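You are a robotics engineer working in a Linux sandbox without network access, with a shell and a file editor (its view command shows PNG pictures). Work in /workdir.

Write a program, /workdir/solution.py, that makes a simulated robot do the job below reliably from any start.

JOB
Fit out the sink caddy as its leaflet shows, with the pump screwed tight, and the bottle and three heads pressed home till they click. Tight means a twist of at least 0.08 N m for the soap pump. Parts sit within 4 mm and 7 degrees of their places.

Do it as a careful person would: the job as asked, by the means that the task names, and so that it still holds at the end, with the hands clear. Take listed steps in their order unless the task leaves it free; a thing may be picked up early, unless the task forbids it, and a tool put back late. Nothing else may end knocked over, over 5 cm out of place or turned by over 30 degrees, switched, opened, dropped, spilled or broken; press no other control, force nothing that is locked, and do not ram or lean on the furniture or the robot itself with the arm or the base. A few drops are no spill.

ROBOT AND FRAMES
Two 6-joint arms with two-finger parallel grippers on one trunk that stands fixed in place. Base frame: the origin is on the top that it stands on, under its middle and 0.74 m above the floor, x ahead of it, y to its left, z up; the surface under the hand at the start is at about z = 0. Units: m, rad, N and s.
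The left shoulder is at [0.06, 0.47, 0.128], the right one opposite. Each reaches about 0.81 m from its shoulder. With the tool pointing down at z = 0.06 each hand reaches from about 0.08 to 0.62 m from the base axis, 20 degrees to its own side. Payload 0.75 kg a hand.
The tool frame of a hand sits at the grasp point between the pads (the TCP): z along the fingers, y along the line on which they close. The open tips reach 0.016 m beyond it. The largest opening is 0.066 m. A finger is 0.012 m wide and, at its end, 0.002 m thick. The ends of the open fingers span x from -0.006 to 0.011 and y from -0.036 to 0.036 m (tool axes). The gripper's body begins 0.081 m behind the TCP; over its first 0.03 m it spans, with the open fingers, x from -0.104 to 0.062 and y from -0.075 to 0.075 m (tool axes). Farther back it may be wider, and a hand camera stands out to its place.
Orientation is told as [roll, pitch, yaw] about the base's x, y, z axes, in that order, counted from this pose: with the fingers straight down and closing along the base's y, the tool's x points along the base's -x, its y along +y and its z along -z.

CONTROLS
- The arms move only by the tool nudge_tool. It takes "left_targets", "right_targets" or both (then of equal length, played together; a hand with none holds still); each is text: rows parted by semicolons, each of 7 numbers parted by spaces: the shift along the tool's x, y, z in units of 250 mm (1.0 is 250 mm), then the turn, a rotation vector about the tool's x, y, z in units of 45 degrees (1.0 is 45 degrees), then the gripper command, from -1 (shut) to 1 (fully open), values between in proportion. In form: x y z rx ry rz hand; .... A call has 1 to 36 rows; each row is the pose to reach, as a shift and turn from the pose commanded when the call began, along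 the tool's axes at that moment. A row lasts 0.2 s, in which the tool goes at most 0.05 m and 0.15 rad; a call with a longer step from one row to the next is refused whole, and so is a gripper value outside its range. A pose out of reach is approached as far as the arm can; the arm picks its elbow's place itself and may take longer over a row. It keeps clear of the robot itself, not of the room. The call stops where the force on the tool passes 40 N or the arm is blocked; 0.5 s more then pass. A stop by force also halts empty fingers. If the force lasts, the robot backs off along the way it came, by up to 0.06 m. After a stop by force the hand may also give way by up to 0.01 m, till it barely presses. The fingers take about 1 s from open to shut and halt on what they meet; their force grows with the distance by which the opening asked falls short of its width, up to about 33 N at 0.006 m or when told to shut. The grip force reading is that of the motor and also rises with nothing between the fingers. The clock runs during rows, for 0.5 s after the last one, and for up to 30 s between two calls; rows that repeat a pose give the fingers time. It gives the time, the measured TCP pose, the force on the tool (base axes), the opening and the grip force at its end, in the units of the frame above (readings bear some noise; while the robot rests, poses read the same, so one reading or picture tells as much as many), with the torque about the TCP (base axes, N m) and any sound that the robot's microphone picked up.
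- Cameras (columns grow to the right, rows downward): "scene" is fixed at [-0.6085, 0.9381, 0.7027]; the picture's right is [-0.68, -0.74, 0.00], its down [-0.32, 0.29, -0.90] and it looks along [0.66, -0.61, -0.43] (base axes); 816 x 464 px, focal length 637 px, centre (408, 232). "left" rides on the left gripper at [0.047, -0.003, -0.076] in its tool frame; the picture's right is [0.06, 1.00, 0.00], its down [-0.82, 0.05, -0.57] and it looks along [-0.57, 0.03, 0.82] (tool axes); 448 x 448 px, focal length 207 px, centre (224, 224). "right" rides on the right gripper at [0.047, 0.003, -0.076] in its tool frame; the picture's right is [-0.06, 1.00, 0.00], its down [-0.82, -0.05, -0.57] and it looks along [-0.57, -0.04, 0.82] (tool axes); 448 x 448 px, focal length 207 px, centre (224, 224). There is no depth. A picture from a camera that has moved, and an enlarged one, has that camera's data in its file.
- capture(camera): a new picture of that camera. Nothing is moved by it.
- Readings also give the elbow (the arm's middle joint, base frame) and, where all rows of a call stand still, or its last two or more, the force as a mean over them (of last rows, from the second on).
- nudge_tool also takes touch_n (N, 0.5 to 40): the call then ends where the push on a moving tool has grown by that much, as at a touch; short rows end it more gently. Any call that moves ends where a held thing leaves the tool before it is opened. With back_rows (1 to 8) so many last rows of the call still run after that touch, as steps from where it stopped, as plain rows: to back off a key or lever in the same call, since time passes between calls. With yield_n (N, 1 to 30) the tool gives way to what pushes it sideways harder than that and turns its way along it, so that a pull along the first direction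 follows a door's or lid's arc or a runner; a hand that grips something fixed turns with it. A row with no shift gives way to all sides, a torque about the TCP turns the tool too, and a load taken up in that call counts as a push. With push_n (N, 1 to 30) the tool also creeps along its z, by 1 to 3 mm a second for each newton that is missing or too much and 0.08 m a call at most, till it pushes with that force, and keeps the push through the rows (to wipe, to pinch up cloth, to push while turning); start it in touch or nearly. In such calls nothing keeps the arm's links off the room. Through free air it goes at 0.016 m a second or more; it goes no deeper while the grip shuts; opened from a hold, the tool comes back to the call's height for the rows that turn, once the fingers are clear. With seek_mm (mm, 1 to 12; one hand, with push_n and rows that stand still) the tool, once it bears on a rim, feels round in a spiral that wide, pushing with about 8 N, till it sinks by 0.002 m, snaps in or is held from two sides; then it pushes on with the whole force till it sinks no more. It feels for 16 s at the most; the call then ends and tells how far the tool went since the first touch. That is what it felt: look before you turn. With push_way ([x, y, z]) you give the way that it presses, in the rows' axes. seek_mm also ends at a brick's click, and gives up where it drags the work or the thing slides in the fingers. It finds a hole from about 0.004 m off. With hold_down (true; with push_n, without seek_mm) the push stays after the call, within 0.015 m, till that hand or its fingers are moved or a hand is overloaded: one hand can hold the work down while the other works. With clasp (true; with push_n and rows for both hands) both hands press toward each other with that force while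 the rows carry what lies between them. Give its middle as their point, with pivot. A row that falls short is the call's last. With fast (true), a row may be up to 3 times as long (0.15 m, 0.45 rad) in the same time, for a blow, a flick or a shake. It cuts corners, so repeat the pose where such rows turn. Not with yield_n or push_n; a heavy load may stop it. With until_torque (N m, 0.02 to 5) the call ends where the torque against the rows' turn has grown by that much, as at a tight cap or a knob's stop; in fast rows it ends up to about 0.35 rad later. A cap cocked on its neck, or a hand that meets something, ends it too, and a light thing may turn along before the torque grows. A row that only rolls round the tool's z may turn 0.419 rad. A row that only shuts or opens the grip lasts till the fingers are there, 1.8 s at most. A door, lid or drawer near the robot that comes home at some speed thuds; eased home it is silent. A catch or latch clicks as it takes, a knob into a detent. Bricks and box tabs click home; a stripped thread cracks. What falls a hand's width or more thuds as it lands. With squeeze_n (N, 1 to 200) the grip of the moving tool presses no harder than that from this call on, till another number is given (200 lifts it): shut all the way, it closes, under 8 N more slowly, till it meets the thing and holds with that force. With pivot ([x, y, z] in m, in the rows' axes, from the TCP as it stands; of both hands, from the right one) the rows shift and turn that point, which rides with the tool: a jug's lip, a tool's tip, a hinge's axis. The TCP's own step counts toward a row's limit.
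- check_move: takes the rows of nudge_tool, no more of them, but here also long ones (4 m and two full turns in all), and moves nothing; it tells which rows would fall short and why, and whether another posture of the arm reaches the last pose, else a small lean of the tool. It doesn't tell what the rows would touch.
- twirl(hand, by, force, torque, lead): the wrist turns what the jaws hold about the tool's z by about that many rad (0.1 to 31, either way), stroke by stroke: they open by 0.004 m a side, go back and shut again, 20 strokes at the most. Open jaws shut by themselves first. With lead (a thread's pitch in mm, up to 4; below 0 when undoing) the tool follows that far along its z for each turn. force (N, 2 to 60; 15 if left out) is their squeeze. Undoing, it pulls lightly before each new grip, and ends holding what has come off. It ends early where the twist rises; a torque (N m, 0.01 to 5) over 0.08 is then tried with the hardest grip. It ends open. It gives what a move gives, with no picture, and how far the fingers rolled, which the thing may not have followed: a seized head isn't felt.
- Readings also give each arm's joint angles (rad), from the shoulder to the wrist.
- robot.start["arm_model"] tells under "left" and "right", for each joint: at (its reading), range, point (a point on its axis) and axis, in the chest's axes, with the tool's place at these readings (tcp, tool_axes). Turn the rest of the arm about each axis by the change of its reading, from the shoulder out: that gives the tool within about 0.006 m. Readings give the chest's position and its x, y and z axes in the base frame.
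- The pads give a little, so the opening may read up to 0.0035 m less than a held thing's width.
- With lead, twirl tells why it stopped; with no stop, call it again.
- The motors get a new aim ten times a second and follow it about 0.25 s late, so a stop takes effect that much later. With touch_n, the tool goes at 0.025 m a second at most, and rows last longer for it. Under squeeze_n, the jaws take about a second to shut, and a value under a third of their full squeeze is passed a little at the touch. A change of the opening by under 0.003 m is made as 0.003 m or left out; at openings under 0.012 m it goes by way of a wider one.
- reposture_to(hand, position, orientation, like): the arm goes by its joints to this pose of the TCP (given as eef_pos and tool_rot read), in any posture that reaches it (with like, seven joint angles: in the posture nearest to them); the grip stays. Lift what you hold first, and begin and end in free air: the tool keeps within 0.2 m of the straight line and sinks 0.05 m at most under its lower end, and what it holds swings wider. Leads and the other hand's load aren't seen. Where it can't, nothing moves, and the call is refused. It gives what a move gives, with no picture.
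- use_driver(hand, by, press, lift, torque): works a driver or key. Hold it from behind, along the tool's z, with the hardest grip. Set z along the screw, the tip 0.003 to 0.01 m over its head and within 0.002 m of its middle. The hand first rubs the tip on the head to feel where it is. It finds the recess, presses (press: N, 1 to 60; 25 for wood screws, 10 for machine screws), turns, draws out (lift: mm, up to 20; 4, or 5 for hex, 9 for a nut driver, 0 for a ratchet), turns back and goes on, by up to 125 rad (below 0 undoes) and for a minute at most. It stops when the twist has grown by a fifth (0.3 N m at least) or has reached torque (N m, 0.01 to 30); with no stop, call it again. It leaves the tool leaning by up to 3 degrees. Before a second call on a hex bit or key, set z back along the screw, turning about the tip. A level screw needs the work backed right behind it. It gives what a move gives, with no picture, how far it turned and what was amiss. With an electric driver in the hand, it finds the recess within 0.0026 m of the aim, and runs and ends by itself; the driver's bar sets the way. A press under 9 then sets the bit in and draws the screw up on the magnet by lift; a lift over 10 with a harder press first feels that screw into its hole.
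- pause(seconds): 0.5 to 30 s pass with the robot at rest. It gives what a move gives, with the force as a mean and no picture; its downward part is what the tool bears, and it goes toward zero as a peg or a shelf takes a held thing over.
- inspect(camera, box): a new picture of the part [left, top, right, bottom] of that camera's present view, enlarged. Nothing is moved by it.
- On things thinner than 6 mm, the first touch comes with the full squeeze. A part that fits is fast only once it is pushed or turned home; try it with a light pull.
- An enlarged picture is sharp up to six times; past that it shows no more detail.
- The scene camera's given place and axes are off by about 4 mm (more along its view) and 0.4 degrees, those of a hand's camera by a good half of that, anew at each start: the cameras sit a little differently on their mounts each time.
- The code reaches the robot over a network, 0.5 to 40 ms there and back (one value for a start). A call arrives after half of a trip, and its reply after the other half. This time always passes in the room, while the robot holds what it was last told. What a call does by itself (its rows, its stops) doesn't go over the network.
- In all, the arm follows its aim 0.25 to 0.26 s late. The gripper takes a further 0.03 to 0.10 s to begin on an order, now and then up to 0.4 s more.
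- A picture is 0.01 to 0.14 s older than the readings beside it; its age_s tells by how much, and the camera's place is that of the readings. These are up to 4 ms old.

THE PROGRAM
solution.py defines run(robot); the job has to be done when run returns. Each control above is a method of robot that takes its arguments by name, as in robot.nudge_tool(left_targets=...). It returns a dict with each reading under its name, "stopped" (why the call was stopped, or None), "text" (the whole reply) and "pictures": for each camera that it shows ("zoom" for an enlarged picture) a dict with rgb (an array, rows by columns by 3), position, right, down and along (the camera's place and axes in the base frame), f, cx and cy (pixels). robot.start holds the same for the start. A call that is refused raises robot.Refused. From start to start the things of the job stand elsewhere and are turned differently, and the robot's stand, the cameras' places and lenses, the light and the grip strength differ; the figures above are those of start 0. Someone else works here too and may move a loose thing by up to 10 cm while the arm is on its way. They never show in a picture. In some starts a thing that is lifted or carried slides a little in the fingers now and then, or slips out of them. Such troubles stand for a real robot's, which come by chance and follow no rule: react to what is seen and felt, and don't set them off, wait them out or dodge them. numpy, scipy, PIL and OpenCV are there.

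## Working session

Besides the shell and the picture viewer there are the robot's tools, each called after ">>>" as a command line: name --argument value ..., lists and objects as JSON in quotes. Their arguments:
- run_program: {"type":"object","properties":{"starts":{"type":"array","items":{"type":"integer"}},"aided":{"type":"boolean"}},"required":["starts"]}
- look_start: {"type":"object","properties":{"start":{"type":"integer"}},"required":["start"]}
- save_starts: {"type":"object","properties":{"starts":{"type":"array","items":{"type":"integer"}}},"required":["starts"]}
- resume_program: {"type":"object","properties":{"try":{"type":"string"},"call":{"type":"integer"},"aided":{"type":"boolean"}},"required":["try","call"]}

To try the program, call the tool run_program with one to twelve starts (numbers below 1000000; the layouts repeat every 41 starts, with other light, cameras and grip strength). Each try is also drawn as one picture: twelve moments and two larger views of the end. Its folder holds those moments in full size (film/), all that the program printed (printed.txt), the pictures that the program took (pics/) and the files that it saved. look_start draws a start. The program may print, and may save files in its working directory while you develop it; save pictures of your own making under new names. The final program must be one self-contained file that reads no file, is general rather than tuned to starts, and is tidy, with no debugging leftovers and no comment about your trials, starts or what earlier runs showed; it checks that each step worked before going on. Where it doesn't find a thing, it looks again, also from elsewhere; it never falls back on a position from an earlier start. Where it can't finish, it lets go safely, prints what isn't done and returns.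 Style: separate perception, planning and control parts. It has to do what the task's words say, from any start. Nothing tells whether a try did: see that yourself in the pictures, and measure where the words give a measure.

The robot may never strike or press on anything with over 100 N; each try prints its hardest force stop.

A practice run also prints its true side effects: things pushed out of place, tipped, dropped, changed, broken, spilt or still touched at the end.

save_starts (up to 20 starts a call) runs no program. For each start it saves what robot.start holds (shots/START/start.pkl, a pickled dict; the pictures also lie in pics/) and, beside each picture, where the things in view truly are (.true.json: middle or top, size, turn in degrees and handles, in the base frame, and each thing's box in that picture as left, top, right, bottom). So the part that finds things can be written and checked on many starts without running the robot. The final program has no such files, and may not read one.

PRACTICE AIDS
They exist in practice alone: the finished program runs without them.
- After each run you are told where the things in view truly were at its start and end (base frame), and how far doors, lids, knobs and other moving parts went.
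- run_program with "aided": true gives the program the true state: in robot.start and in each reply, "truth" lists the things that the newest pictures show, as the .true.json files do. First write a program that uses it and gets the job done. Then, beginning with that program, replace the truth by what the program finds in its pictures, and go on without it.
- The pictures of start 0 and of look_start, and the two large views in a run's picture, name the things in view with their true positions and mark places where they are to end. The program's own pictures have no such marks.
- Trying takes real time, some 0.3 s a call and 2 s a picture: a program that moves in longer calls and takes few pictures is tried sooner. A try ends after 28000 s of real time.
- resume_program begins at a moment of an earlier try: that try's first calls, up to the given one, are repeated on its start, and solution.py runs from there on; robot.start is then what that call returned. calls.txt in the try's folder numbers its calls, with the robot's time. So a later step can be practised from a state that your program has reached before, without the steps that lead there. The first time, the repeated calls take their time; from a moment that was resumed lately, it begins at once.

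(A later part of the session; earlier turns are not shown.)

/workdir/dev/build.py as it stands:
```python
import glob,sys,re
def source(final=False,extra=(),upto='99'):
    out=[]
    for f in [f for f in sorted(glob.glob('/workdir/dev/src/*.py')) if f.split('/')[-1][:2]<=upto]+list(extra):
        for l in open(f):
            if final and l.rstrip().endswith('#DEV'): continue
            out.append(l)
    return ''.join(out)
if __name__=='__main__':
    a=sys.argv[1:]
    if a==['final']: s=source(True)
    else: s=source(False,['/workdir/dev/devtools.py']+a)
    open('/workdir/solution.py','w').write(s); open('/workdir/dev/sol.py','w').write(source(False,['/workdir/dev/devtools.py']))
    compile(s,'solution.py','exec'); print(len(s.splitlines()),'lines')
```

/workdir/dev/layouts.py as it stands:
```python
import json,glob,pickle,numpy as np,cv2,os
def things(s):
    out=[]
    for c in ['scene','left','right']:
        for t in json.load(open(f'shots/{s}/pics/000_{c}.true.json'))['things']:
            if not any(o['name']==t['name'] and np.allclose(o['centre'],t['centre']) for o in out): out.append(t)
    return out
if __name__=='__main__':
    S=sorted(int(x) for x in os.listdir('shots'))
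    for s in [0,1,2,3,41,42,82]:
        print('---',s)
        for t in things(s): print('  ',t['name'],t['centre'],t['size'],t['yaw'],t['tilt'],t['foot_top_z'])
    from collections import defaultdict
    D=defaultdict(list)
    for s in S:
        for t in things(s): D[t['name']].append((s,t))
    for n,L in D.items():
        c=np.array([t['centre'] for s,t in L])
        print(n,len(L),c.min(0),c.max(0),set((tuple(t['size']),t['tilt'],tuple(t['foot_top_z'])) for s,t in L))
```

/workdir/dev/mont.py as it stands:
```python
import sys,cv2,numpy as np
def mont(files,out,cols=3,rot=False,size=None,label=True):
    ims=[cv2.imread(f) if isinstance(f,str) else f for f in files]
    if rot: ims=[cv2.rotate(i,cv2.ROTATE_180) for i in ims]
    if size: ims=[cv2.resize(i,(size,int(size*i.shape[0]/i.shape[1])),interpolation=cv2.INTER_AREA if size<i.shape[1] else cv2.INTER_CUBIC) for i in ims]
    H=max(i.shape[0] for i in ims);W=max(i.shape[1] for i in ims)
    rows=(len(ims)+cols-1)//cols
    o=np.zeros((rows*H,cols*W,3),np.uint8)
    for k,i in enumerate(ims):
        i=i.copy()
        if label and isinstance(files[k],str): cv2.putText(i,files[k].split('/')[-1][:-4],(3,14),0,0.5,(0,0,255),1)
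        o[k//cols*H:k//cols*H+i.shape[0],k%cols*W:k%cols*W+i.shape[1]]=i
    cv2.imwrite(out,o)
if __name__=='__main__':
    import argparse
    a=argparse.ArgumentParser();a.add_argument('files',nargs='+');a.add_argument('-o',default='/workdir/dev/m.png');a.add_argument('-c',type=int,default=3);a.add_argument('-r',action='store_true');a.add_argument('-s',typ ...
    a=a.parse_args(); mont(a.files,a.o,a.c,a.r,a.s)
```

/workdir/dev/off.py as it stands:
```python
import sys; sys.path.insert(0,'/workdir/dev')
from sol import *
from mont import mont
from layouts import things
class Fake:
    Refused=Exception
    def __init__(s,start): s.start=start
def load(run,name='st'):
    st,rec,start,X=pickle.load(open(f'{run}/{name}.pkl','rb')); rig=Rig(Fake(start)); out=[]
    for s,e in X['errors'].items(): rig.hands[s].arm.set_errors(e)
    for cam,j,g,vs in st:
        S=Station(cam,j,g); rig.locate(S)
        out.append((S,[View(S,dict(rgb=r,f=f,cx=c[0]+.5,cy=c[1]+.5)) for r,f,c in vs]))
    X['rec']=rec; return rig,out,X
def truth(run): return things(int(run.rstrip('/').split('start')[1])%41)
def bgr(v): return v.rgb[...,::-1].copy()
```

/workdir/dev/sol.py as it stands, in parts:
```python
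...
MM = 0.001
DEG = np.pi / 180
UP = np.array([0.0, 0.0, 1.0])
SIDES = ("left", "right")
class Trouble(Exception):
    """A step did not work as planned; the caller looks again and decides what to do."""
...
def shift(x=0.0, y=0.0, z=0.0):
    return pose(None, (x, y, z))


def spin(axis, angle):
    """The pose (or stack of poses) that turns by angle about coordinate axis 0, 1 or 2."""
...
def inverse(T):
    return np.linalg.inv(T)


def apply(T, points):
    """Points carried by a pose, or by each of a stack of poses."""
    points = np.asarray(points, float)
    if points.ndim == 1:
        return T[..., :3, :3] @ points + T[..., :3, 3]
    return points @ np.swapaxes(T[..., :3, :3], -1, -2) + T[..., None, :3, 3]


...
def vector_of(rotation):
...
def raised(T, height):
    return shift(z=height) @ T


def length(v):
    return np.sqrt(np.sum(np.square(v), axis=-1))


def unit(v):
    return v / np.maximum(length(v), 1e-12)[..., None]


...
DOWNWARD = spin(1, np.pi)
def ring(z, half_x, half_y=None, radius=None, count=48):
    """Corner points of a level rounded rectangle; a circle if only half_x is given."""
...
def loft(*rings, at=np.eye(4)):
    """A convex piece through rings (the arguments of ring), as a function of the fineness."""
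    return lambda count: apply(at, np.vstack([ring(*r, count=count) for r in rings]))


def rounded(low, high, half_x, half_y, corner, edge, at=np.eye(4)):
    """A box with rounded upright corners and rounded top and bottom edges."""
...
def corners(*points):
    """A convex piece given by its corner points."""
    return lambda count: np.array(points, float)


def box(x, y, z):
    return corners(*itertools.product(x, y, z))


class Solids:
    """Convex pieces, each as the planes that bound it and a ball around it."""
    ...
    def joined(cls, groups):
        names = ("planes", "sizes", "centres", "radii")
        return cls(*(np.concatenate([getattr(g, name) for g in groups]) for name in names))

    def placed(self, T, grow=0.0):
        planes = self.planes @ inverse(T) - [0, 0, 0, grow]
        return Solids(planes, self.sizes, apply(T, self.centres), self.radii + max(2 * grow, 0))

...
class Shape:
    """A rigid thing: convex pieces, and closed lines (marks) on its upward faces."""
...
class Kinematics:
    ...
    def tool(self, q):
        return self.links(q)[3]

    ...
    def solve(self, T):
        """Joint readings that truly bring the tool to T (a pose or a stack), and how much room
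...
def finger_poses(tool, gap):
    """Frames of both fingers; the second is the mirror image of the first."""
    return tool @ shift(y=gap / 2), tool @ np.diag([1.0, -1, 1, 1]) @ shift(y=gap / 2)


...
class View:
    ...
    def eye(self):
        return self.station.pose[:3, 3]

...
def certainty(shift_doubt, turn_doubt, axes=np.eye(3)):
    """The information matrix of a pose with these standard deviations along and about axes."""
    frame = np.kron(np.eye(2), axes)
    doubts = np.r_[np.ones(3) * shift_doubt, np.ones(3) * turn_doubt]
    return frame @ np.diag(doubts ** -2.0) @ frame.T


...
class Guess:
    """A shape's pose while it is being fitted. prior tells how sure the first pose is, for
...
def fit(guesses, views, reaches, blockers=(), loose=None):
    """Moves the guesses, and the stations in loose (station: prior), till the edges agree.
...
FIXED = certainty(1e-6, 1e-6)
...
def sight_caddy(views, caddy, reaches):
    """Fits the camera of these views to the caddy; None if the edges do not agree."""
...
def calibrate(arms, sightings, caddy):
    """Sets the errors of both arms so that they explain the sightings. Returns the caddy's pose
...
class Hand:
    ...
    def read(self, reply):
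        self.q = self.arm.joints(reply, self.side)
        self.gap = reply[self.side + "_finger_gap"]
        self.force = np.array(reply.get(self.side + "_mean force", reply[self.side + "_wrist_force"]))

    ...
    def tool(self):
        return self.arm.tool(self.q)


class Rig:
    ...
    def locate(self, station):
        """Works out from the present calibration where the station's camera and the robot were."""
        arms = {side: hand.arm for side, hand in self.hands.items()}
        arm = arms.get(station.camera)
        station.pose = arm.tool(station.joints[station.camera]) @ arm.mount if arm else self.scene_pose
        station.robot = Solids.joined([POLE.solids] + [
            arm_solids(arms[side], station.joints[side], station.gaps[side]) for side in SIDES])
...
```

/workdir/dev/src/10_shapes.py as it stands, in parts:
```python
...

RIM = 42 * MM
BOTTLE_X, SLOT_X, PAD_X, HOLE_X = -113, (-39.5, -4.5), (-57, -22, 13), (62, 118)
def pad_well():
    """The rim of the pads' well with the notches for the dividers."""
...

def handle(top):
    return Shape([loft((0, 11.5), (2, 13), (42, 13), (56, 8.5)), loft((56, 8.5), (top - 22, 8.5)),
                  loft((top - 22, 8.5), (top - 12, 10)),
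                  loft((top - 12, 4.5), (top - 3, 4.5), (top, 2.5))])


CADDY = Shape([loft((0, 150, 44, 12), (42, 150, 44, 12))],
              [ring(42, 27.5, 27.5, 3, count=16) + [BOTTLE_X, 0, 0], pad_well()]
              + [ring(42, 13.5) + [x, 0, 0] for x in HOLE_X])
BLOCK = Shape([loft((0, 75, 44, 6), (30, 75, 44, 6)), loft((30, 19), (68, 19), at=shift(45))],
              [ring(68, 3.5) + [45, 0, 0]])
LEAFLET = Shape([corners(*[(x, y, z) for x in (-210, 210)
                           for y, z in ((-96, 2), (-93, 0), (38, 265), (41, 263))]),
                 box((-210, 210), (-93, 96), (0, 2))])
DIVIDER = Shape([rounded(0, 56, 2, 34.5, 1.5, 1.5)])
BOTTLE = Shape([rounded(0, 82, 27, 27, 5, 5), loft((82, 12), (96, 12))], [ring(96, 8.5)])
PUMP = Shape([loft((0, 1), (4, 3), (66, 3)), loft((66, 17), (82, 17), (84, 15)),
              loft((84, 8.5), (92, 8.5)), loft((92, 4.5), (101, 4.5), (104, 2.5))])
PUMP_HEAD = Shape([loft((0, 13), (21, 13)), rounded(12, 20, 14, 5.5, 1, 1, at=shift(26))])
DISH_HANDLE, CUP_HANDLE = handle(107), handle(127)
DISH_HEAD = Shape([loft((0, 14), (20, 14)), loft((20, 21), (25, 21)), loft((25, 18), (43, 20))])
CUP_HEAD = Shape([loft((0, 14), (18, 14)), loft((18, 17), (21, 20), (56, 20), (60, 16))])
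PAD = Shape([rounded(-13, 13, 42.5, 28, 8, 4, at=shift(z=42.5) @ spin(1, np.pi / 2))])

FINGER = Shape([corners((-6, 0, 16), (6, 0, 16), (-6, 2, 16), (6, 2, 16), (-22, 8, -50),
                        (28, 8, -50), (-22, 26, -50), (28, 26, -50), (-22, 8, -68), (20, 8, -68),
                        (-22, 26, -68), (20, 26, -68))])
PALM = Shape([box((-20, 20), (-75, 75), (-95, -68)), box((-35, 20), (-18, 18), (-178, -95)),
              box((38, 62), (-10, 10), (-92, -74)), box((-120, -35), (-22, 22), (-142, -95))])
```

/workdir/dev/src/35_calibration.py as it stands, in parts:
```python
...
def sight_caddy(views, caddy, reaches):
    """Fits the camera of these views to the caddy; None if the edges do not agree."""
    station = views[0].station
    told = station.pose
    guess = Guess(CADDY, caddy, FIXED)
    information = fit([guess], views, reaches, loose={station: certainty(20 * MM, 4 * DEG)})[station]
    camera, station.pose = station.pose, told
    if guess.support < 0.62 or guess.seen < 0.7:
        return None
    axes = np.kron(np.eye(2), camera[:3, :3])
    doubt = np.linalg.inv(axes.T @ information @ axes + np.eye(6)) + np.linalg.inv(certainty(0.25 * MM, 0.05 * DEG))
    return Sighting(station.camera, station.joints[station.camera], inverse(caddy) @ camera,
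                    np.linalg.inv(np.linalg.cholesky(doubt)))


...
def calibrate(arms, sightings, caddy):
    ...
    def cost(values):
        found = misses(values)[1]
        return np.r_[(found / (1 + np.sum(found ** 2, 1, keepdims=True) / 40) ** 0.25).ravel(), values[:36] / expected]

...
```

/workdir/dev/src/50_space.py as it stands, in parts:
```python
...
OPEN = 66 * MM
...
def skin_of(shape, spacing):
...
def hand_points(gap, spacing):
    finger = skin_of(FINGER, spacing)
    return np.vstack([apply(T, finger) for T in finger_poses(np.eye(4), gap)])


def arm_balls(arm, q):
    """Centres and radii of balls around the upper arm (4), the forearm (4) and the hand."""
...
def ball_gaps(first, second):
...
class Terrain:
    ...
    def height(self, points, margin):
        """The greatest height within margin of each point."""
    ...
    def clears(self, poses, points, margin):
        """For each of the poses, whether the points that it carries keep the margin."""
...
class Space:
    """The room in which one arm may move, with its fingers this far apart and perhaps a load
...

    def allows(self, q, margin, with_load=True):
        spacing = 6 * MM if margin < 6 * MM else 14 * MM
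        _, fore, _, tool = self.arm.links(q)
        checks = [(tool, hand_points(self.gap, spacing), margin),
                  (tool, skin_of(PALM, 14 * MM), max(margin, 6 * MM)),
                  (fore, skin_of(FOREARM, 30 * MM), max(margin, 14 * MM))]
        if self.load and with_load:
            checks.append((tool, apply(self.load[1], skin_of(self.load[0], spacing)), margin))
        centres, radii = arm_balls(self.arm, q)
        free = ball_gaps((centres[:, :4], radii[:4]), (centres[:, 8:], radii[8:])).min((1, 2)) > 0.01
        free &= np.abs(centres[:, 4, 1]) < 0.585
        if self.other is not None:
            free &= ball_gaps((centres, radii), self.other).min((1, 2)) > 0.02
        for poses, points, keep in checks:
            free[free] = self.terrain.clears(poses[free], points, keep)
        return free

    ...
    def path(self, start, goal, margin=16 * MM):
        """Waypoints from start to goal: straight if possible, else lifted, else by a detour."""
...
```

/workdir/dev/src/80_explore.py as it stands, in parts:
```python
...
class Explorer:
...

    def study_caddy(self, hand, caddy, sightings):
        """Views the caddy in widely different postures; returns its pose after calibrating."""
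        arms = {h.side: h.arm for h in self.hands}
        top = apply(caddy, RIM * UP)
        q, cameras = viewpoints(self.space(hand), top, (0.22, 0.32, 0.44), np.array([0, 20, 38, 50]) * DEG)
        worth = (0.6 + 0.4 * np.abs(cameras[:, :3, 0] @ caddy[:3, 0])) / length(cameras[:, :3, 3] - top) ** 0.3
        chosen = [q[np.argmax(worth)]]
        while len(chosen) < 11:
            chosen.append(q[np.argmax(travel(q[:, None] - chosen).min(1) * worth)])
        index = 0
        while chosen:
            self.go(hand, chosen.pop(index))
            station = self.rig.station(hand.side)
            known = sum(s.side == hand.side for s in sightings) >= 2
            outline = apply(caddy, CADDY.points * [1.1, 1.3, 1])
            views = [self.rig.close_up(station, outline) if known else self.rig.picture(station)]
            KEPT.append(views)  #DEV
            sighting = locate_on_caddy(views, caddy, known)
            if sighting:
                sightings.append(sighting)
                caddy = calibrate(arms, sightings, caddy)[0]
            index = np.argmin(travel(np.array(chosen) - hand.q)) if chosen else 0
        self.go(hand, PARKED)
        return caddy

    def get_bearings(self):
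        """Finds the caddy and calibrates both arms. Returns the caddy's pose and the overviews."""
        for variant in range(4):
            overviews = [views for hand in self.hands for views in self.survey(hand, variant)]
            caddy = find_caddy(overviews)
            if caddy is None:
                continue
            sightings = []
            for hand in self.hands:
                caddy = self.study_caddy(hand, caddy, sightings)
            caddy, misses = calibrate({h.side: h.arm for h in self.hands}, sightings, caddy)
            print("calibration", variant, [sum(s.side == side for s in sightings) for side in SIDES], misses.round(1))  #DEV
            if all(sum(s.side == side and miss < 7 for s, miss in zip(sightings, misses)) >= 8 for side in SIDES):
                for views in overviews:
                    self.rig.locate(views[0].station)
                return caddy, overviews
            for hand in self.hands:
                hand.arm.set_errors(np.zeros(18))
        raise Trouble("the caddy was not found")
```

View /workdir/dev/m.png

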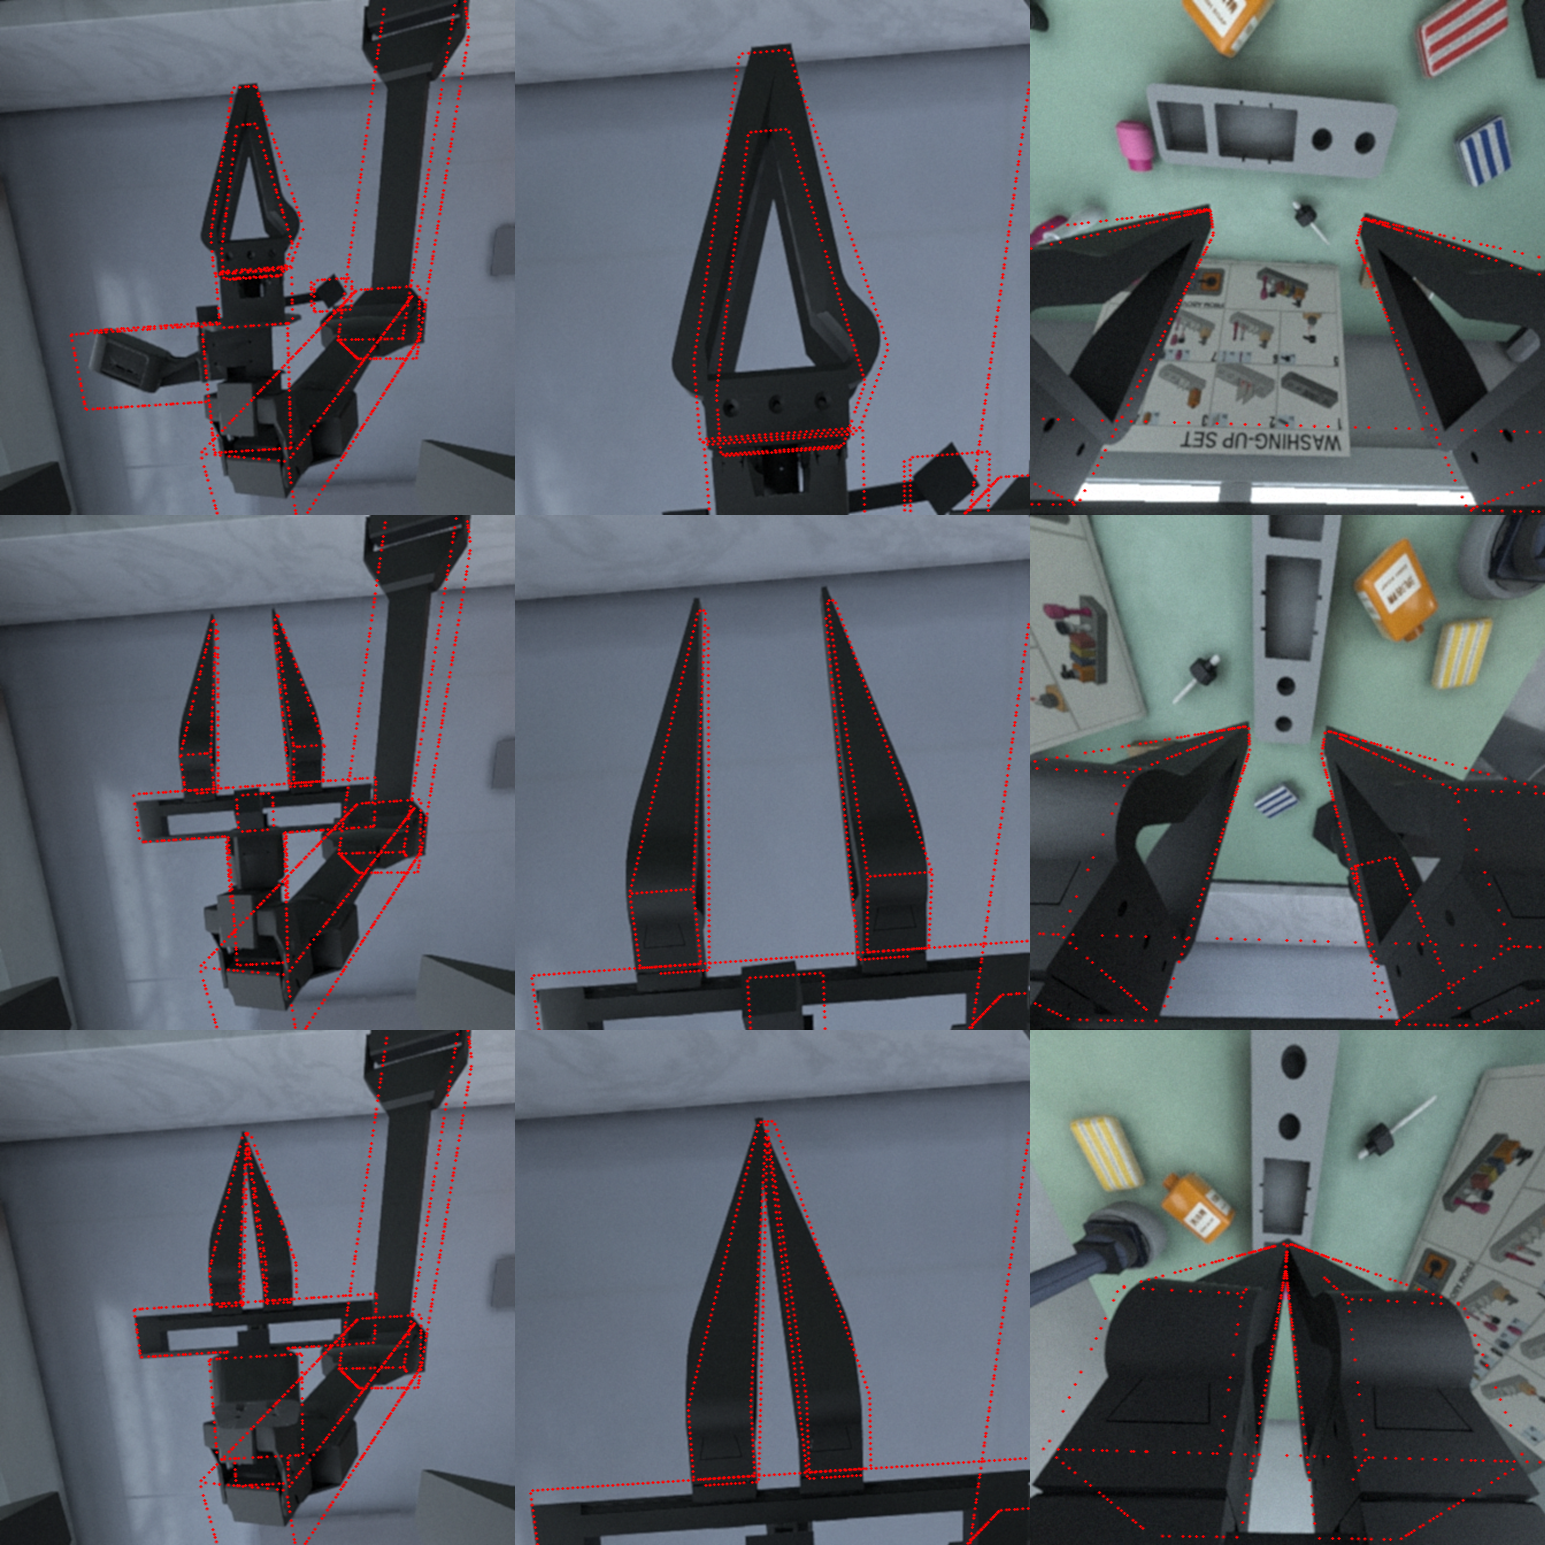

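```bash
cd /workdir; python3 - <<'E'
s=open('dev/src/10_shapes.py').read()
a=s.index("def handle(top)")
s=s[:a]+'''def handle(top):
    return Shape([loft((0, 9.8), (2.2, 12.85), (40.4, 12.85), (56, 8.4)), loft((56, 8.4), (top - 24, 8.4)),
                  loft((top - 24, 8.4), (top - 12, 10.95)), loft((top - 12, 5.4), (top - 3, 5.4), (top, 3.5))])


CADDY = Shape([loft((0, 150, 44, 12), (42, 150, 44, 12))],
              [ring(42, 27.5, 27.5, 3, count=16) + [BOTTLE_X, 0, 0], pad_well()]
              + [ring(42, 13.5) + [x, 0, 0] for x in HOLE_X])
BLOCK = Shape([loft((0, 75, 44, 6), (24, 75, 44, 6)), loft((24, 20), (68, 20), at=shift(50))],
              [ring(68, 4.5) + [50, 0, 0]])
LEAFLET = Shape([corners(*[(x, y, z) for x in (-210, 210) for y, z in ((-96, 2), (-93, 0), (49, 265), (52, 263))]),
                 box((-210, 210), (-93, 96), (0, 2))])
DIVIDER = Shape([rounded(0, 56, 1.9, 34.4, 1.5, 1.5)])
BOTTLE = Shape([rounded(0, 81.8, 26.8, 26.8, 5, 5), loft((81.8, 11.9), (96, 11.9))], [ring(96, 9)])
PUMP = Shape([loft((0, 1), (3, 3), (62, 3)), loft((62, 17), (82, 17)), loft((82, 8), (92, 8)),
              loft((92, 4.6), (101, 4.6), (104, 2.5))])
PUMP_HEAD = Shape([loft((0, 12.9), (20.7, 12.9)), rounded(12, 19.5, 15, 4.9, 1.2, 1.2, at=shift(24.8))])
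DISH_HANDLE, CUP_HANDLE = handle(107), handle(127)
DISH_HEAD = Shape([loft((0, 15), (17, 15)), loft((17, 21), (23, 21)), loft((23, 18.8), (43, 20.2))])
CUP_HEAD = Shape([loft((0, 15), (17, 15)), loft((17, 17), (20.5, 20), (54, 20), (60, 14))])
PAD = Shape([rounded(-12.4, 12.4, 42.3, 27.6, 6.5, 6, at=shift(z=42.5) @ spin(1, np.pi / 2))])

FINGER = Shape([corners((-6, 0, 16.5), (6, 0, 16.5), (-6, 2, 16.5), (6, 2, 16.5), *[
    (x, y, z) for x, z in ((-25, -54), (27, -48), (-19, -70), (19, -70)) for y in (8, 26)])])
PALM = Shape([box((-19, 19), (-75, 75), (-95, -70)), box((-35, 25), (-20, 20), (-135, -95)),
              box((-30, 25), (-36, 36), (-200, -135)), box((38, 63), (-12, 12), (-91, -67)),
              box((-112, -35), (-23, 23), (-138, -95))])
'''
open('dev/src/10_shapes.py','w').write(s)

s=open('dev/src/80_explore.py').read()
s=s.replace('''            KEPT.append(views)  #DEV
''','''            KEPT.append(views)  #DEV
            taken.append(views)
''').replace("def study_caddy(self, hand, caddy, sightings):","def study_caddy(self, hand, caddy, sightings, taken):")
s=s.replace('''            sightings = []
            for hand in self.hands:
                caddy = self.study_caddy(hand, caddy, sightings)
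            caddy, misses = calibrate({h.side: h.arm for h in self.hands}, sightings, caddy)
''','''            sightings, taken = [], list(overviews)
            for hand in self.hands:
                caddy = self.study_caddy(hand, caddy, sightings, taken)
            for reaches in ([5, 3, 2, 1.5], [2.5, 1.5, 1.2]):
                for views in taken:
                    self.rig.locate(views[0].station)
                sightings = [s for s in (sight_caddy(views, caddy, np.array(reaches) * MM) for views in taken) if s]
                caddy, misses = calibrate({h.side: h.arm for h in self.hands}, sightings, caddy)
''')
open('dev/src/80_explore.py','w').write(s)
E
python3 dev/build.py; cat > dev/t16.py <<'E'
from off import *
for run in sys.argv[1:]:
    rig,st,X=load(run); caddy=X['caddy']; arms={s:h.arm for s,h in rig.hands.items()}; taken=[v for S,v in st]
    for reaches in ([5,3,2,1.5],[2.5,1.5,1.2]):
        for v in taken: rig.locate(v[0].station)
        R=[sight_caddy(v,caddy,np.array(reaches)*MM) for v in taken]; SS=[s for s in R if s]
        caddy,mis=calibrate(arms,SS,caddy); print(''.join('x' if s else '.' for s in R),mis.round(1))
    for a in arms.values(): print(a.errors*1e3)
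    out=[]
    for v in taken[12:]:
        rig.locate(v[0].station); g=Guess(CADDY,caddy,FIXED); fit([g],v,[1.5*MM]); out.append((g.support,g.seen))
    print(np.array(out).T)
E
python3 dev/t16.py runs/016_start4 runs/014_start21 runs/014_start12
```

```text
1195 lines
...xxx...xxxxxxxxxxxxxxxxxxxxxxxxx [ 1.6 17.5  7.   1.8  2.1  1.6  1.9  8.7  2.9  2.5  2.1  2.8  4.1  1.3  2.4 22.6  5.1 14.6  1.6  3.3  3.4  2.2  5.   2.6  7.4 41.1  3.5  2.1]
x..xxx...xxxxxxxxxxxxxxxxxxxxxxxxx [ 3.   1.5 17.9  6.6  1.7  1.8  1.8  1.9 16.5  2.5  2.9  1.8  2.8  4.9  1.3  2.3  7.3  5.6 15.   1.6  3.7  3.   2.4  4.8  2.4  7.3  1.6  3.3  1.8]
[ -0.75  -1.01   0.82   4.69   9.71  -1.75  15.74  -4.72  -3.8  -42.21 -28.79  69.82   2.29   0.9   -2.95   3.66  -2.13  -2.25]
[  0.75   1.02   2.02  -7.64   7.45  -1.06  -9.56  -8.42   4.65  10.29  -0.55 -25.23  -1.3    0.91  -0.61   1.47   0.33  -0.99]
[[0.99 0.85 0.86 0.86 0.82 0.84 0.9  0.88 0.87 0.92 0.95 0.82 0.89 0.92 0.99 0.95 0.9  0.93 0.92 0.92 0.91 0.94]
 [1.49 1.78 1.87 1.41 1.83 1.77 1.72 1.81 1.77 1.8  1.67 1.86 1.88 1.93 1.47 1.85 1.94 1.66 1.95 1.7  1.85 1.67]]
.x.xx.....xxxxxxxxxxxxxxxxxxxxxxxx [3.9 4.9 2.3 2.1 2.8 3.1 3.5 1.3 2.5 2.9 4.7 1.6 1.1 3.  2.3 6.3 2.4 1.2 3.4 3.9 2.3 4.6 1.7 2.4 8.7 2.2 1.8]
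.x.xxx....xxxxxxxxxxxxxxxxxxxxxxxx [4.  5.1 2.4 3.8 2.1 3.  3.1 3.4 1.6 2.2 2.6 4.6 1.7 1.3 3.  2.4 6.3 2.4 1.2 3.4 3.6 2.4 4.6 1.6 2.4 8.8 2.2 1.8]
[ 0.18 -1.41  0.96  0.19 12.93 -0.12  1.07 -6.51 -4.11  2.31  9.21 -7.2  -0.35  0.05  0.41 -1.75 -1.09  0.19]
[ -0.18   1.41   1.6   -7.25   7.82   0.8    7.17  -3.82   0.53 -42.5   12.22   7.16   0.09   2.29   1.34  -2.8    7.89  -0.48]
[[0.99 0.93 0.86 0.96 0.87 0.89 0.9  0.87 0.98 0.85 0.94 0.96 0.99 0.95 0.89 0.99 0.91 0.91 1.   0.92 0.99 0.93]
 [1.49 1.86 1.81 1.46 1.88 1.88 1.85 1.93 1.49 1.81 1.67 1.85 1.58 1.93 1.79 1.67 1.94 1.76 1.46 1.94 1.66 1.68]]
..xxx..xxxx.xxxxxxxxxxxxxxxxxxxxxx [2.9 3.  4.4 1.5 1.9 1.8 4.3 2.3 2.9 2.8 2.6 3.4 2.9 3.8 4.4 6.  3.  3.8 2.2 1.3 2.4 7.  3.8 3.2 2.6 2.5 3.1 4.4 3. ]
..xxx..xxxx.xxxxxxxxxxxxxxxxxxxxxx [2.9 3.1 4.4 1.5 1.9 1.8 4.3 1.8 2.7 2.7 2.6 3.4 3.  3.9 4.4 6.  3.  3.8 2.2 1.3 2.3 7.2 3.8 3.2 2.6 2.5 3.1 4.4 3.1]
[  0.19  -0.5    3.62   2.68  11.07  -0.02   0.2   -1.49  -0.83 -32.91  15.82   7.87   1.91   0.31  -4.62   0.76  -6.49  -0.34]
[ -0.19   0.51   3.3    0.03   7.88   0.74   6.67   1.68  -1.46   6.14 -30.63 -28.26  -0.83   0.55  -0.28   1.21   0.65  -0.96]
[[0.92 0.98 0.99 0.88 0.88 0.91 0.88 0.98 0.9  0.95 0.96 0.95 0.87 0.88 0.89 0.58 0.91 1.   0.98 0.98 0.95 0.75]
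 [1.87 1.48 1.58 1.94 1.94 1.88 1.8  1.75 1.56 1.95 1.94 1.87 1.81 1.79 1.72 1.94 1.93 1.58 1.49 1.58 1.94 1.94]]
```

```bash
cd /workdir; cat > dev/t17.py <<'E'
from off import *
run=sys.argv[1]
rig,st,X=load(run); caddy=X['caddy']; arms={s:h.arm for s,h in rig.hands.items()}; taken=[v for S,v in st]
for reaches in ([5,3,2,1.5],[2.5,1.5,1.2]):
    for v in taken: rig.locate(v[0].station)
    R=[sight_caddy(v,caddy,np.array(reaches)*MM) for v in taken]; SS=[s for s in R if s]
    caddy,mis=calibrate(arms,SS,caddy)
for s,m in zip(SS,mis):
    a=arms[s.side]; G=inverse(a.tool(s.q)@a.mount)@caddy@s.camera
    rec=[r for r in X['rec'] if np.allclose(r[3],s.q)]
    print(s.side[0],'%4.1f'%m,s.q,G[:3,3]*1e3,vector_of(G[:3,:3])*1e3,(rec[0][3]-rec[0][1][-1])*1e3 if rec else '') if m>4.5 else 0
E
python3 dev/t17.py runs/016_start4;  python3 dev/t17.py runs/014_start12
```

```text
l 17.9 [ 1.06  0.21  0.86 -0.13  2.01 -2.14] [-1.17 19.68  5.61] [50.54  3.04  3.98] [-0.88  0.9   4.26  2.1  -5.01 -3.  ]
l  6.6 [ 1.65  0.01  1.12 -0.15  2.02 -1.57] [-0.19 -4.81 -4.3 ] [-15.32   1.51  -1.9 ] [ 5.23 -0.51  3.32 -0.2  -2.68 -0.12]
l 16.5 [ 1.46  0.06  1.77 -0.54  1.29  1.61] [-0.3   0.65  0.02] [2.6  1.04 0.11] [-5.64  3.82 -4.89  1.86 -2.   -6.07]
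l  4.9 [ 0.92  0.23  1.44  0.22  1.56 -2.75] [-0.05  1.11  0.83] [ 6.78 -0.53  0.26] [ 0.59  0.39 -1.68  1.25  4.32 -3.44]
l  7.3 [ 0.37 -0.21  1.93  0.69  1.41  2.92] [1.   2.27 1.21] [ 7.37 -5.51  4.19] [ 2.33  3.34 -2.1   1.62  2.76 -0.86]
l  5.6 [-0.23 -0.3   1.99  0.82  1.8  -0.24] [ 0.54 -0.26  0.07] [-0.17 -1.73  0.13] [ 1.7  -1.69  2.92  3.84 -5.   -1.67]
r 15.0 [ 1.28  0.71  0.65 -0.11  1.56  1.26] [0.78 6.22 3.9 ] [33.11 -5.58  5.38] [ 3.31 -1.46 -4.74 -3.73  3.79  2.83]
r  4.8 [ 1.9  -0.49  2.27 -1.01  0.93 -1.28] [-1.47 -0.46 -2.23] [-2.67  2.46  0.43] [-0.11  1.07  0.64 -4.79 -1.68  0.05]
r  7.3 [ 0.55  0.24  1.2   0.75  1.58 -1.99] [-0.42  4.58  0.71] [ 7.98  5.03 -9.34] [-3.   -5.07  0.47  5.83  3.41 -1.79]
l  6.0 [ 1.44  0.81  0.59 -0.81  1.73  0.31] [-0.86 -0.45  0.02] [-2.48  4.22 -0.95] [-2.53 -0.11 18.55 11.5  -5.03  6.98]
r  7.2 [ 1.08 -0.16  2.05 -0.53  0.57  1.9 ] [-4.75 -0.54  1.96] [ 0.49 14.98  2.12] [ 0.63 25.64  2.45 -1.67 -1.87  7.18]
```

```bash
cd /workdir; python3 - <<'E'
s=open('dev/src/35_calibration.py').read()
s=s.replace('''    information = fit([guess], views, reaches, loose={station: certainty(20 * MM, 4 * DEG)})[station]
''','''    slack = (reaches[0] / (12 * MM)) ** 1.6
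    information = fit([guess], views, reaches, loose={station: certainty(20 * MM * slack, 4 * DEG * slack)})[station]
''').replace("keepdims=True) / 40) ** 0.25)","keepdims=True) / 40) ** 0.4)")
open('dev/src/35_calibration.py','w').write(s)
E
cat > dev/src/15_parts.py <<'E'


@dataclass(eq=False)
class Hold:
    """A way to grip a part: the tool's pose in the part's frame and the width between the pads."""
    tool: np.ndarray
    width: float
    cost: float = 0.0

    @property
    def gap(self):
        return min(self.width + 12 * MM, OPEN)


def holds(height, back, width, leans, headings=(0,), cost=0.0):
    """Holds aimed at a point of the part's axis, leaning about the closing line by each of the
    leans (degrees) either way. back (mm) keeps the TCP short of that point."""
    return [Hold(shift(z=height * MM) @ spin(2, heading * DEG) @ spin(1, lean * DEG) @ DOWNWARD @ shift(z=-back * MM),
                 width * MM, cost)
            for heading in headings for lean in sorted({*leans, *(-a for a in leans)})]


def lying(height, side=0):
    """The rest of a part whose axis lies level at this height (mm)."""
    return shift(z=height * MM) @ spin(1, np.pi / 2) @ spin(2, side * DEG)


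@dataclass(eq=False)
class Kind:
    """What is known about a sort of thing. turns: how often it looks the same in a full turn
    about its z. rests: its poses on a table; it may be set down in the first `stable` of them."""
    shape: Shape
    turns: int = 1
    rests: tuple = (np.eye(4),)
    holds: list = ()
    stable: int = 1
    reversible: bool = False
    squeeze: float = 200

    @cached_property
    def symmetries(self):
        turned = spin(2, np.arange(self.turns) * 2 * np.pi / self.turns)
        over = shift(*self.shape.centre) @ spin(1, np.pi) @ shift(*-self.shape.centre)
        return np.concatenate([turned, turned @ over]) if self.reversible else turned


ROUND = 24
STANDING = np.eye(4)
LEANS = (0, 15, 30, 42, 54, 70, 90)


def handle_kind(shape, neck):
    return Kind(shape, ROUND, (STANDING, lying(12.85)), holds(neck, 0, 17, LEANS[:5]) + holds(neck - 6, 8, 17, LEANS[3:], cost=0.2))


KINDS = {
    "caddy": Kind(CADDY),
    "block": Kind(BLOCK),
    "leaflet": Kind(LEAFLET),
    "divider": Kind(DIVIDER, 2, (lying(1.9),),
                    holds(28, 18, 4, (0,), (90,)) + holds(28, 22, 4, (15, 30), (90,)) + holds(28, 30, 4, (42, 54), (90,))
                    + holds(28, 24, 4, (70, 90), (90,)), stable=0),
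    "bottle": Kind(BOTTLE, 4, (STANDING, lying(26.8)), holds(61, 3, 54, LEANS), stable=2),
    "pump": Kind(PUMP, ROUND, (lying(17),), holds(70, 4.5, 34, LEANS)),
    "pump head": Kind(PUMP_HEAD, 1, (STANDING,), holds(14, 6, 26, LEANS[:4], (0, 25, 155, 180, 205, 335))),
    "dish handle": handle_kind(DISH_HANDLE, 73),
    "cup handle": handle_kind(CUP_HANDLE, 84),
    "dish head": Kind(DISH_HEAD, ROUND, (STANDING, lying(21)), holds(25, 5, 42, LEANS)),
    "cup head": Kind(CUP_HEAD, ROUND, (STANDING, lying(20)), holds(38, 3, 40, LEANS), stable=2),
    "pad": Kind(PAD, 2, (STANDING, lying(12.4)), holds(68, 10, 55, LEANS), stable=2, reversible=True, squeeze=10),
}


@dataclass(eq=False)
class Thing:
    """A thing on the table. A part has a seat: its pose on its parent once fitted; entry is how far
    above the seat it first meets anything. rider_of is the thing that it now stands in or on."""
    name: str
    kind: Kind
    parent: "Thing" = None
    seat: np.ndarray = None
    entry: float = 0.0
    fastening: str = None
    pose: np.ndarray = None
    rider_of: "Thing" = None

    @property
    def shape(self):
        return self.kind.shape


def kit():
    """The caddy, block and leaflet, then the parts in the leaflet's order."""
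    things = {name: Thing(name, KINDS[name]) for name in ("caddy", "block", "leaflet")}

    def add(name, kind, parent, x, z, entry, fastening=None):
        things[name] = Thing(name, KINDS[kind], things[parent], shift(x * MM, 0, z * MM), entry * MM, fastening)

    for name, x in zip(("first divider", "second divider"), SLOT_X):
        add(name, "divider", "caddy", x, FLOOR, 42 - FLOOR)
    add("bottle", "bottle", "caddy", BOTTLE_X, FLOOR, 42 - FLOOR, "click")
    add("pump", "pump", "bottle", 0, 21, 75, "screw")
    add("pump head", "pump head", "pump", 0, 92, 12, "click")
    for name, x in zip(("dish handle", "cup handle"), HOLE_X):
        add(name, name, "caddy", x, FLOOR, 42 - FLOOR)
    add("dish head", "dish head", "dish handle", 0, 95, 12, "click")
    add("cup head", "cup head", "cup handle", 0, 115, 12, "click")
    for colour, x in zip(("blue", "yellow", "red"), PAD_X):
        add(colour + " pad", "pad", "caddy", x, FLOOR, 56)
    return things
E
sed -i 's/^RIM = 42 \* MM/RIM, FLOOR, OPEN = 42 * MM, 4, 66 * MM/' dev/src/10_shapes.py; sed -i '/^OPEN = 66/d' dev/src/50_space.py
cat > dev/src/55_regrasp.py <<'E'


# ======================================================================================
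# Planning: which hand takes a part how, and where it changes its grip on the way
# ======================================================================================

HOVER = 80 * MM
REGRASP_COST = 1.2


def backed(tool, distance, upward):
    """The tool drawn back along its own z (upward = 0), straight up (1) or in between."""
    moved = tool.copy()
    moved[..., :3, 3] += distance * unit(upward * UP - (1 - upward) * tool[..., :3, 2])
    return moved


@dataclass
class Stance:
    """A hand's pose at a part that rests at `place`; upward tells the way in and out (see backed)."""
    side: str
    hold: Hold
    tool: np.ndarray
    place: np.ndarray
    upward: float
    cost: float


class Stances:
    """The best stance for each of some places and each of some (side, hold) options."""

    def __init__(self, spaces, options, places, symmetries, lift, lean_cost):
        self.options, self.places = options, np.array(places)
        self.cost = np.full((len(places), len(options)), np.inf)
        self.choices = {}
        for k, (side, hold) in enumerate(options):
            turned = self.places[:, None] @ symmetries
            costs, upward = rate_stances(spaces[side], hold, turned @ hold.tool, lift, lean_cost)
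            best = np.arange(len(places)), costs.argmin(1)
            self.cost[:, k] = costs[best] + hold.cost
            self.choices[k] = turned[best], upward[best]

    def stance(self, place, option):
        (side, hold), (turned, upward) = self.options[option], self.choices[option]
        return Stance(side, hold, turned[place] @ hold.tool, turned[place], upward[place], self.cost[place, option])


def rate_stances(space, hold, tools, lift, lean_cost):
    """The cost of each tool pose (infinite where it won't do) and the best way in to it."""
    size, tools = tools.shape[:-2], tools.reshape(-1, 4, 4)
    cost, upward = np.full(len(tools), np.inf), np.zeros(len(tools))
    space = space.with_gap(hold.gap)
    left = np.flatnonzero((tools[:, 2, 2] < -0.3) & (np.abs(tools[:, 2, 1]) < 0.14))
    q, room = space.arm.solve(tools[left])
    room = np.minimum(room, space.arm.solve(raised(tools[left], lift))[1])
    good = room > 0.03
    good[good] = space.allows(q[good], 1.5 * MM)
    left, q, room = left[good], q[good], room[good]
    plain = lean_cost * np.arccos(np.minimum(-tools[left, 2, 2], 1)) ** 2 + 2 * np.maximum(0.25 - room, 0) \
        + 0.5 * ~space.allows(q, 3.5 * MM) + 0.2 * ~space.allows(q, 8 * MM) \
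        + 0.06 * q[:, 3] ** 2 + 0.15 * np.maximum(q[:, 1], 0) ** 2 + 2 * np.abs(tools[left, 2, 1])
    for way in (0.0, 0.5, 1.0):
        good = np.isinf(cost[left])
        for distance, margin in ((HOVER, 5 * MM), (45 * MM, 2 * MM), (20 * MM, 1.5 * MM)):
            there, room = space.arm.solve(backed(tools[left[good]], distance, way))
            good[good] = (room > 0.02) & (np.abs(there - q[good]).max(1) < 1.0) & space.allows(there, margin)
        cost[left[good]], upward[left[good]] = plain[good] + 0.4 * way, way
    return cost.reshape(size), upward.reshape(size)


def free_places(terrain, kind):
    """Poses in which a part may be set down on open table."""
    spots = np.array([(x, y, 0) for x in np.arange(0.1, 0.52, 0.035) for y in np.arange(-0.42, 0.43, 0.035)])
    room = sum(terrain.height(spots, margin) < 3 * MM for margin in (44 * MM, 60 * MM, 80 * MM))
    chosen = []
    for k in np.argsort(np.abs(spots[:, 1]) + np.abs(spots[:, 0] - 0.25) - room):
        if room[k] and all(length(spots[k] - other) > 0.09 for other in chosen):
            chosen.append(spots[k])
    places = []
    for rest in kind.rests[:kind.stable]:
        rest = shift(*-apply(rest, kind.shape.centre)[:2]) @ rest
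        repeats = kind.turns if rest[2, 2] > 0.9 else 1 + kind.reversible
        yaws = np.arange(0, 360 / repeats, 30) * DEG
        places += [shift(*spot) @ spin(2, yaw) @ rest for spot in chosen[:16] for yaw in yaws]
    places = np.array(places).reshape(-1, 4, 4)
    return places[terrain.clears(raised(places, 20 * MM), skin_of(kind.shape, 14 * MM) , 15 * MM)] if len(places) else places


def hands_apart(first, second):
    """Whether two holds on the same part leave room for both hands."""
    solids = Solids.joined([PALM.solids.placed(first.tool, 14 * MM)]
                           + [FINGER.solids.placed(T, 4 * MM) for T in finger_poses(first.tool, first.gap)])
    points = np.vstack([hand_points(round(second.gap, 3), 6 * MM), skin_of(PALM, 14 * MM)])
    return solids.distance(apply(second.tool, points)).min() > 0


class Route:
    """Plans a part's way to its seat. spaces: the room for each arm without the part itself."""

    def __init__(self, spaces, part, seat, shunned):
        self.spaces, self.part, self.kind, self.shunned = spaces, part, part.kind, shunned
        self.options = [(side, hold) for side in SIDES for hold in self.kind.holds]
        self.seat = seat
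        self.finishes = self.at_seat(self.options)

    def at_seat(self, options):
        return Stances(self.spaces, options, [self.seat], self.kind.symmetries, self.part.entry + 25 * MM, 0.8)

    def penalty(self, purpose, options):
        return np.array([self.shunned.get((purpose, side, hold), 0.0) for side, hold in options])

    def from_rest(self):
        """The stance in which to pick the part up where it is now."""
        lift = 45 * MM if self.part.rider_of else 25 * MM
        starts = Stances(self.spaces, self.options, [self.part.pose], self.kind.symmetries, lift, 0.25)
        costs = starts.cost[0] + self.penalty("pick", self.options)
        return starts.stance(0, self.onward(self.options, costs, self.finishes)[0])

    def from_hand(self, side, hold):
        """Where to take the part that is held thus: ("seat", stance), ("table", stance) or
        ("hand", (giver's stance, taker's stance))."""
        options = [(side, hold)]
        return self.onward(options, np.zeros(1), self.at_seat(options))[1:]

    def onward(self, options, costs, finishes):
        """The best of the options that have these costs so far, and its next destination."""
        direct = costs + finishes.cost[0] + self.penalty("seat", options)
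        first = int(np.argmin(direct))
        plans = [(direct[first], first, "seat", lambda: finishes.stance(0, first))]
        usable = np.flatnonzero(np.isfinite(costs))
        if len(usable) and direct[first] > costs.min() + REGRASP_COST + self.finishes.cost.min():
            change = self.by_table if self.kind.stable else self.by_hand
            cost, index, purpose, stance = change([options[k] for k in usable], costs[usable])
            plans.append((cost, usable[index], purpose, stance))
        cost, index, purpose, stance = min(plans, key=lambda plan: plan[0])
        if not np.isfinite(cost):
            raise Trouble(f"no way was found to bring the {self.part.name} to its place")
        print("   route", self.part.name, purpose, round(cost, 2))  #DEV
        return index, purpose, stance()

    def remaining(self):
        return self.finishes.cost[0] + self.penalty("seat", self.options)

    @cached_property
    def places(self):
        return free_places(self.spaces["left"].terrain, self.kind)

    def on_table(self, options):
        return Stances(self.spaces, options, self.places, self.kind.symmetries, 25 * MM, 0.25)

    def by_table(self, options, costs):
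        if not len(self.places):
            return np.inf, 0, "table", None
        first = self.on_table(options)
        so_far = costs + first.cost + self.penalty("table", options) + REGRASP_COST
        last = np.flatnonzero(np.isfinite(self.remaining()))
        ahead = (self.on_table([self.options[k] for k in last]).cost + self.remaining()[last]).min(1, initial=np.inf)
        if (so_far + ahead[:, None]).min() > costs.min() + 2 * REGRASP_COST + 2.0:
            steps = self.on_table(self.options).cost
            for _ in range(2):
                in_hand = (steps + ahead[:, None]).min(0) + REGRASP_COST
                ahead = np.minimum(ahead, (steps + in_hand).min(1))
        place, index = np.unravel_index(np.argmin(so_far + ahead[:, None]), so_far.shape)
        return so_far[place, index] + ahead[place], index, "table", lambda: first.stance(place, index)

    def by_hand(self, options, costs):
        places = np.array([shift(x, y, z) @ spin(2, yaw * DEG) @ spin(0, lean * DEG)
                           for x, y, z in ((0.26, 0, 0.17), (0.2, 0, 0.21), (0.32, 0, 0.22))
                           for yaw in range(0, 360, 30) for lean in (-25, 0, 25)])
        unturned, remaining = np.eye(4)[None], self.remaining()
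        takers = [(side, Hold(S @ hold.tool, hold.width), cost) for (side, hold), cost in zip(self.options, remaining)
                  for S in self.kind.symmetries if np.isfinite(cost)]
        giving = Stances(self.spaces, options, places, unturned, 0.0, 0.2)
        taking = Stances(self.spaces, [taker[:2] for taker in takers], places, unturned, 0.0, 0.2)
        total = (costs + giving.cost)[:, :, None] + (taking.cost + [taker[2] for taker in takers])[:, None] + REGRASP_COST
        for (i, (side, hold)), (j, (other, taken, _)) in itertools.product(enumerate(options), enumerate(takers)):
            if np.isfinite(total[:, i, j]).any() and (side == other or not hands_apart(hold, taken)):
                total[:, i, j] = np.inf
        for flat in np.argsort(total, axis=None)[:200]:
            place, i, j = np.unravel_index(flat, total.shape)
            pair = giving.stance(place, i), taking.stance(place, j)
            if np.isfinite(total[place, i, j]) and not pair[0].upward + pair[1].upward:
                arms = [self.spaces[s.side].arm for s in pair]
                gaps = ball_gaps(*(arm_balls(arm, arm.solve(s.tool)[0]) for arm, s in zip(arms, pair)))
                if min(gaps[:8].min(), gaps[:, :8].min()) > 0.03:
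                    return total[place, i, j], i, "hand", lambda: pair
        return np.inf, 0, "hand", None
E
python3 - <<'E'
s=open('/workdir/dev/src/50_space.py').read()
s=s.replace('''    def allows(self, q, margin, with_load=True):
''','''    def with_gap(self, gap):
        return Space(self.arm, self.terrain, self.other, gap, self.load)

    def allows(self, q, margin):
''').replace("if self.load and with_load:","if self.load:")
s=s.replace("return np.vstack([apply(T, finger) for T in finger_poses(np.eye(4), gap)])","return np.vstack([apply(T, finger) for T in finger_poses(np.eye(4), gap)])")
open('/workdir/dev/src/50_space.py','w').write(s)
E
cat >> dev/devtools.py <<'E'


def true_poses(TT, colours=None):
    """poses of the kit from a truth list (dev only)"""
    P = {}; pads = 0; divs = 0
    for t in TT:
        n = t['name']; c = np.array(t['centre']); Y = spin(2, t['yaw'] * DEG)
        name = {'sink caddy': 'caddy', 'packing block': 'block', 'caddy leaflet': 'leaflet', 'dish soap bottle': 'bottle', 'soap pump': 'pump', 'pump head': 'pump head', 'dish brush handle': 'dish handle', 'cup brush handle': 'cup handle', 'dish brush head': 'dish head', 'cup brush head': 'cup head'}.get(n)
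        if n == 'washing-up pad': name = ('blue', 'yellow', 'red')[pads] + ' pad'; pads += 1
        if n == 'caddy divider': name = ('first', 'second')[divs] + ' divider'; divs += 1
        K = KINDS[name.split()[-1] if name.endswith(('pad', 'divider')) else name]
        R = Y @ (spin(2, TRUE_TURN.get(name.split()[-1] if 'pad' in name else name, 0) * DEG) @ (lying(0) if t['tilt'] > 45 else np.eye(4)))
        R[:3, 3] = c - apply(R, K.shape.centre); P[name] = R
    return P


TRUE_TURN = {'pump': 180, 'bottle': 0, 'cup head': 180}
E
python3 dev/build.py; python3 - <<'E'
import sys; sys.path.insert(0,'dev')
from off import *
for t in things(12): print(t['name'],t['size'],t['yaw'],t['tilt'])
for s in (0,5,21): print([(t['name'],t['yaw'],t['tilt']) for t in things(s) if t['tilt']])
E
```

```text
1512 lines
sink caddy [0.3, 0.088, 0.042] 88.0 0
caddy divider [0.004, 0.069, 0.056] -90.0 0
caddy divider [0.004, 0.069, 0.056] -90.0 0
washing-up pad [0.026, 0.056, 0.085] -68.0 90
washing-up pad [0.026, 0.056, 0.085] 80.0 90
washing-up pad [0.026, 0.056, 0.085] -179.0 90
dish brush handle [0.026, 0.026, 0.107] -93.0 0
cup brush handle [0.026, 0.026, 0.127] -104.0 0
dish soap bottle [0.054, 0.054, 0.096] -25.0 90
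soap pump [0.034, 0.034, 0.104] 82.0 90
pump head [0.053, 0.026, 0.021] 28.0 0
dish brush head [0.042, 0.042, 0.043] -112.0 0
cup brush head [0.04, 0.04, 0.06] 18.0 90
packing block [0.15, 0.088, 0.068] -90.0 0
caddy leaflet [0.42, 0.193, 0.265] -91.0 0
[('washing-up pad', -88.0, 90), ('washing-up pad', -88.0, 90), ('washing-up pad', 166.0, 90), ('dish soap bottle', 81.0, 90), ('soap pump', -80.0, 90), ('cup brush head', -19.0, 90)]
[('washing-up pad', -154.0, 90), ('washing-up pad', 61.0, 90), ('washing-up pad', -113.0, 90), ('dish soap bottle', -122.0, 90), ('soap pump', -13.0, 90), ('cup brush head', -89.0, 90)]
[('washing-up pad', 143.0, 90), ('washing-up pad', -41.0, 90), ('washing-up pad', 33.0, 90), ('dish soap bottle', -107.0, 90), ('soap pump', 108.0, 90), ('cup brush head', -21.0, 90)]
```

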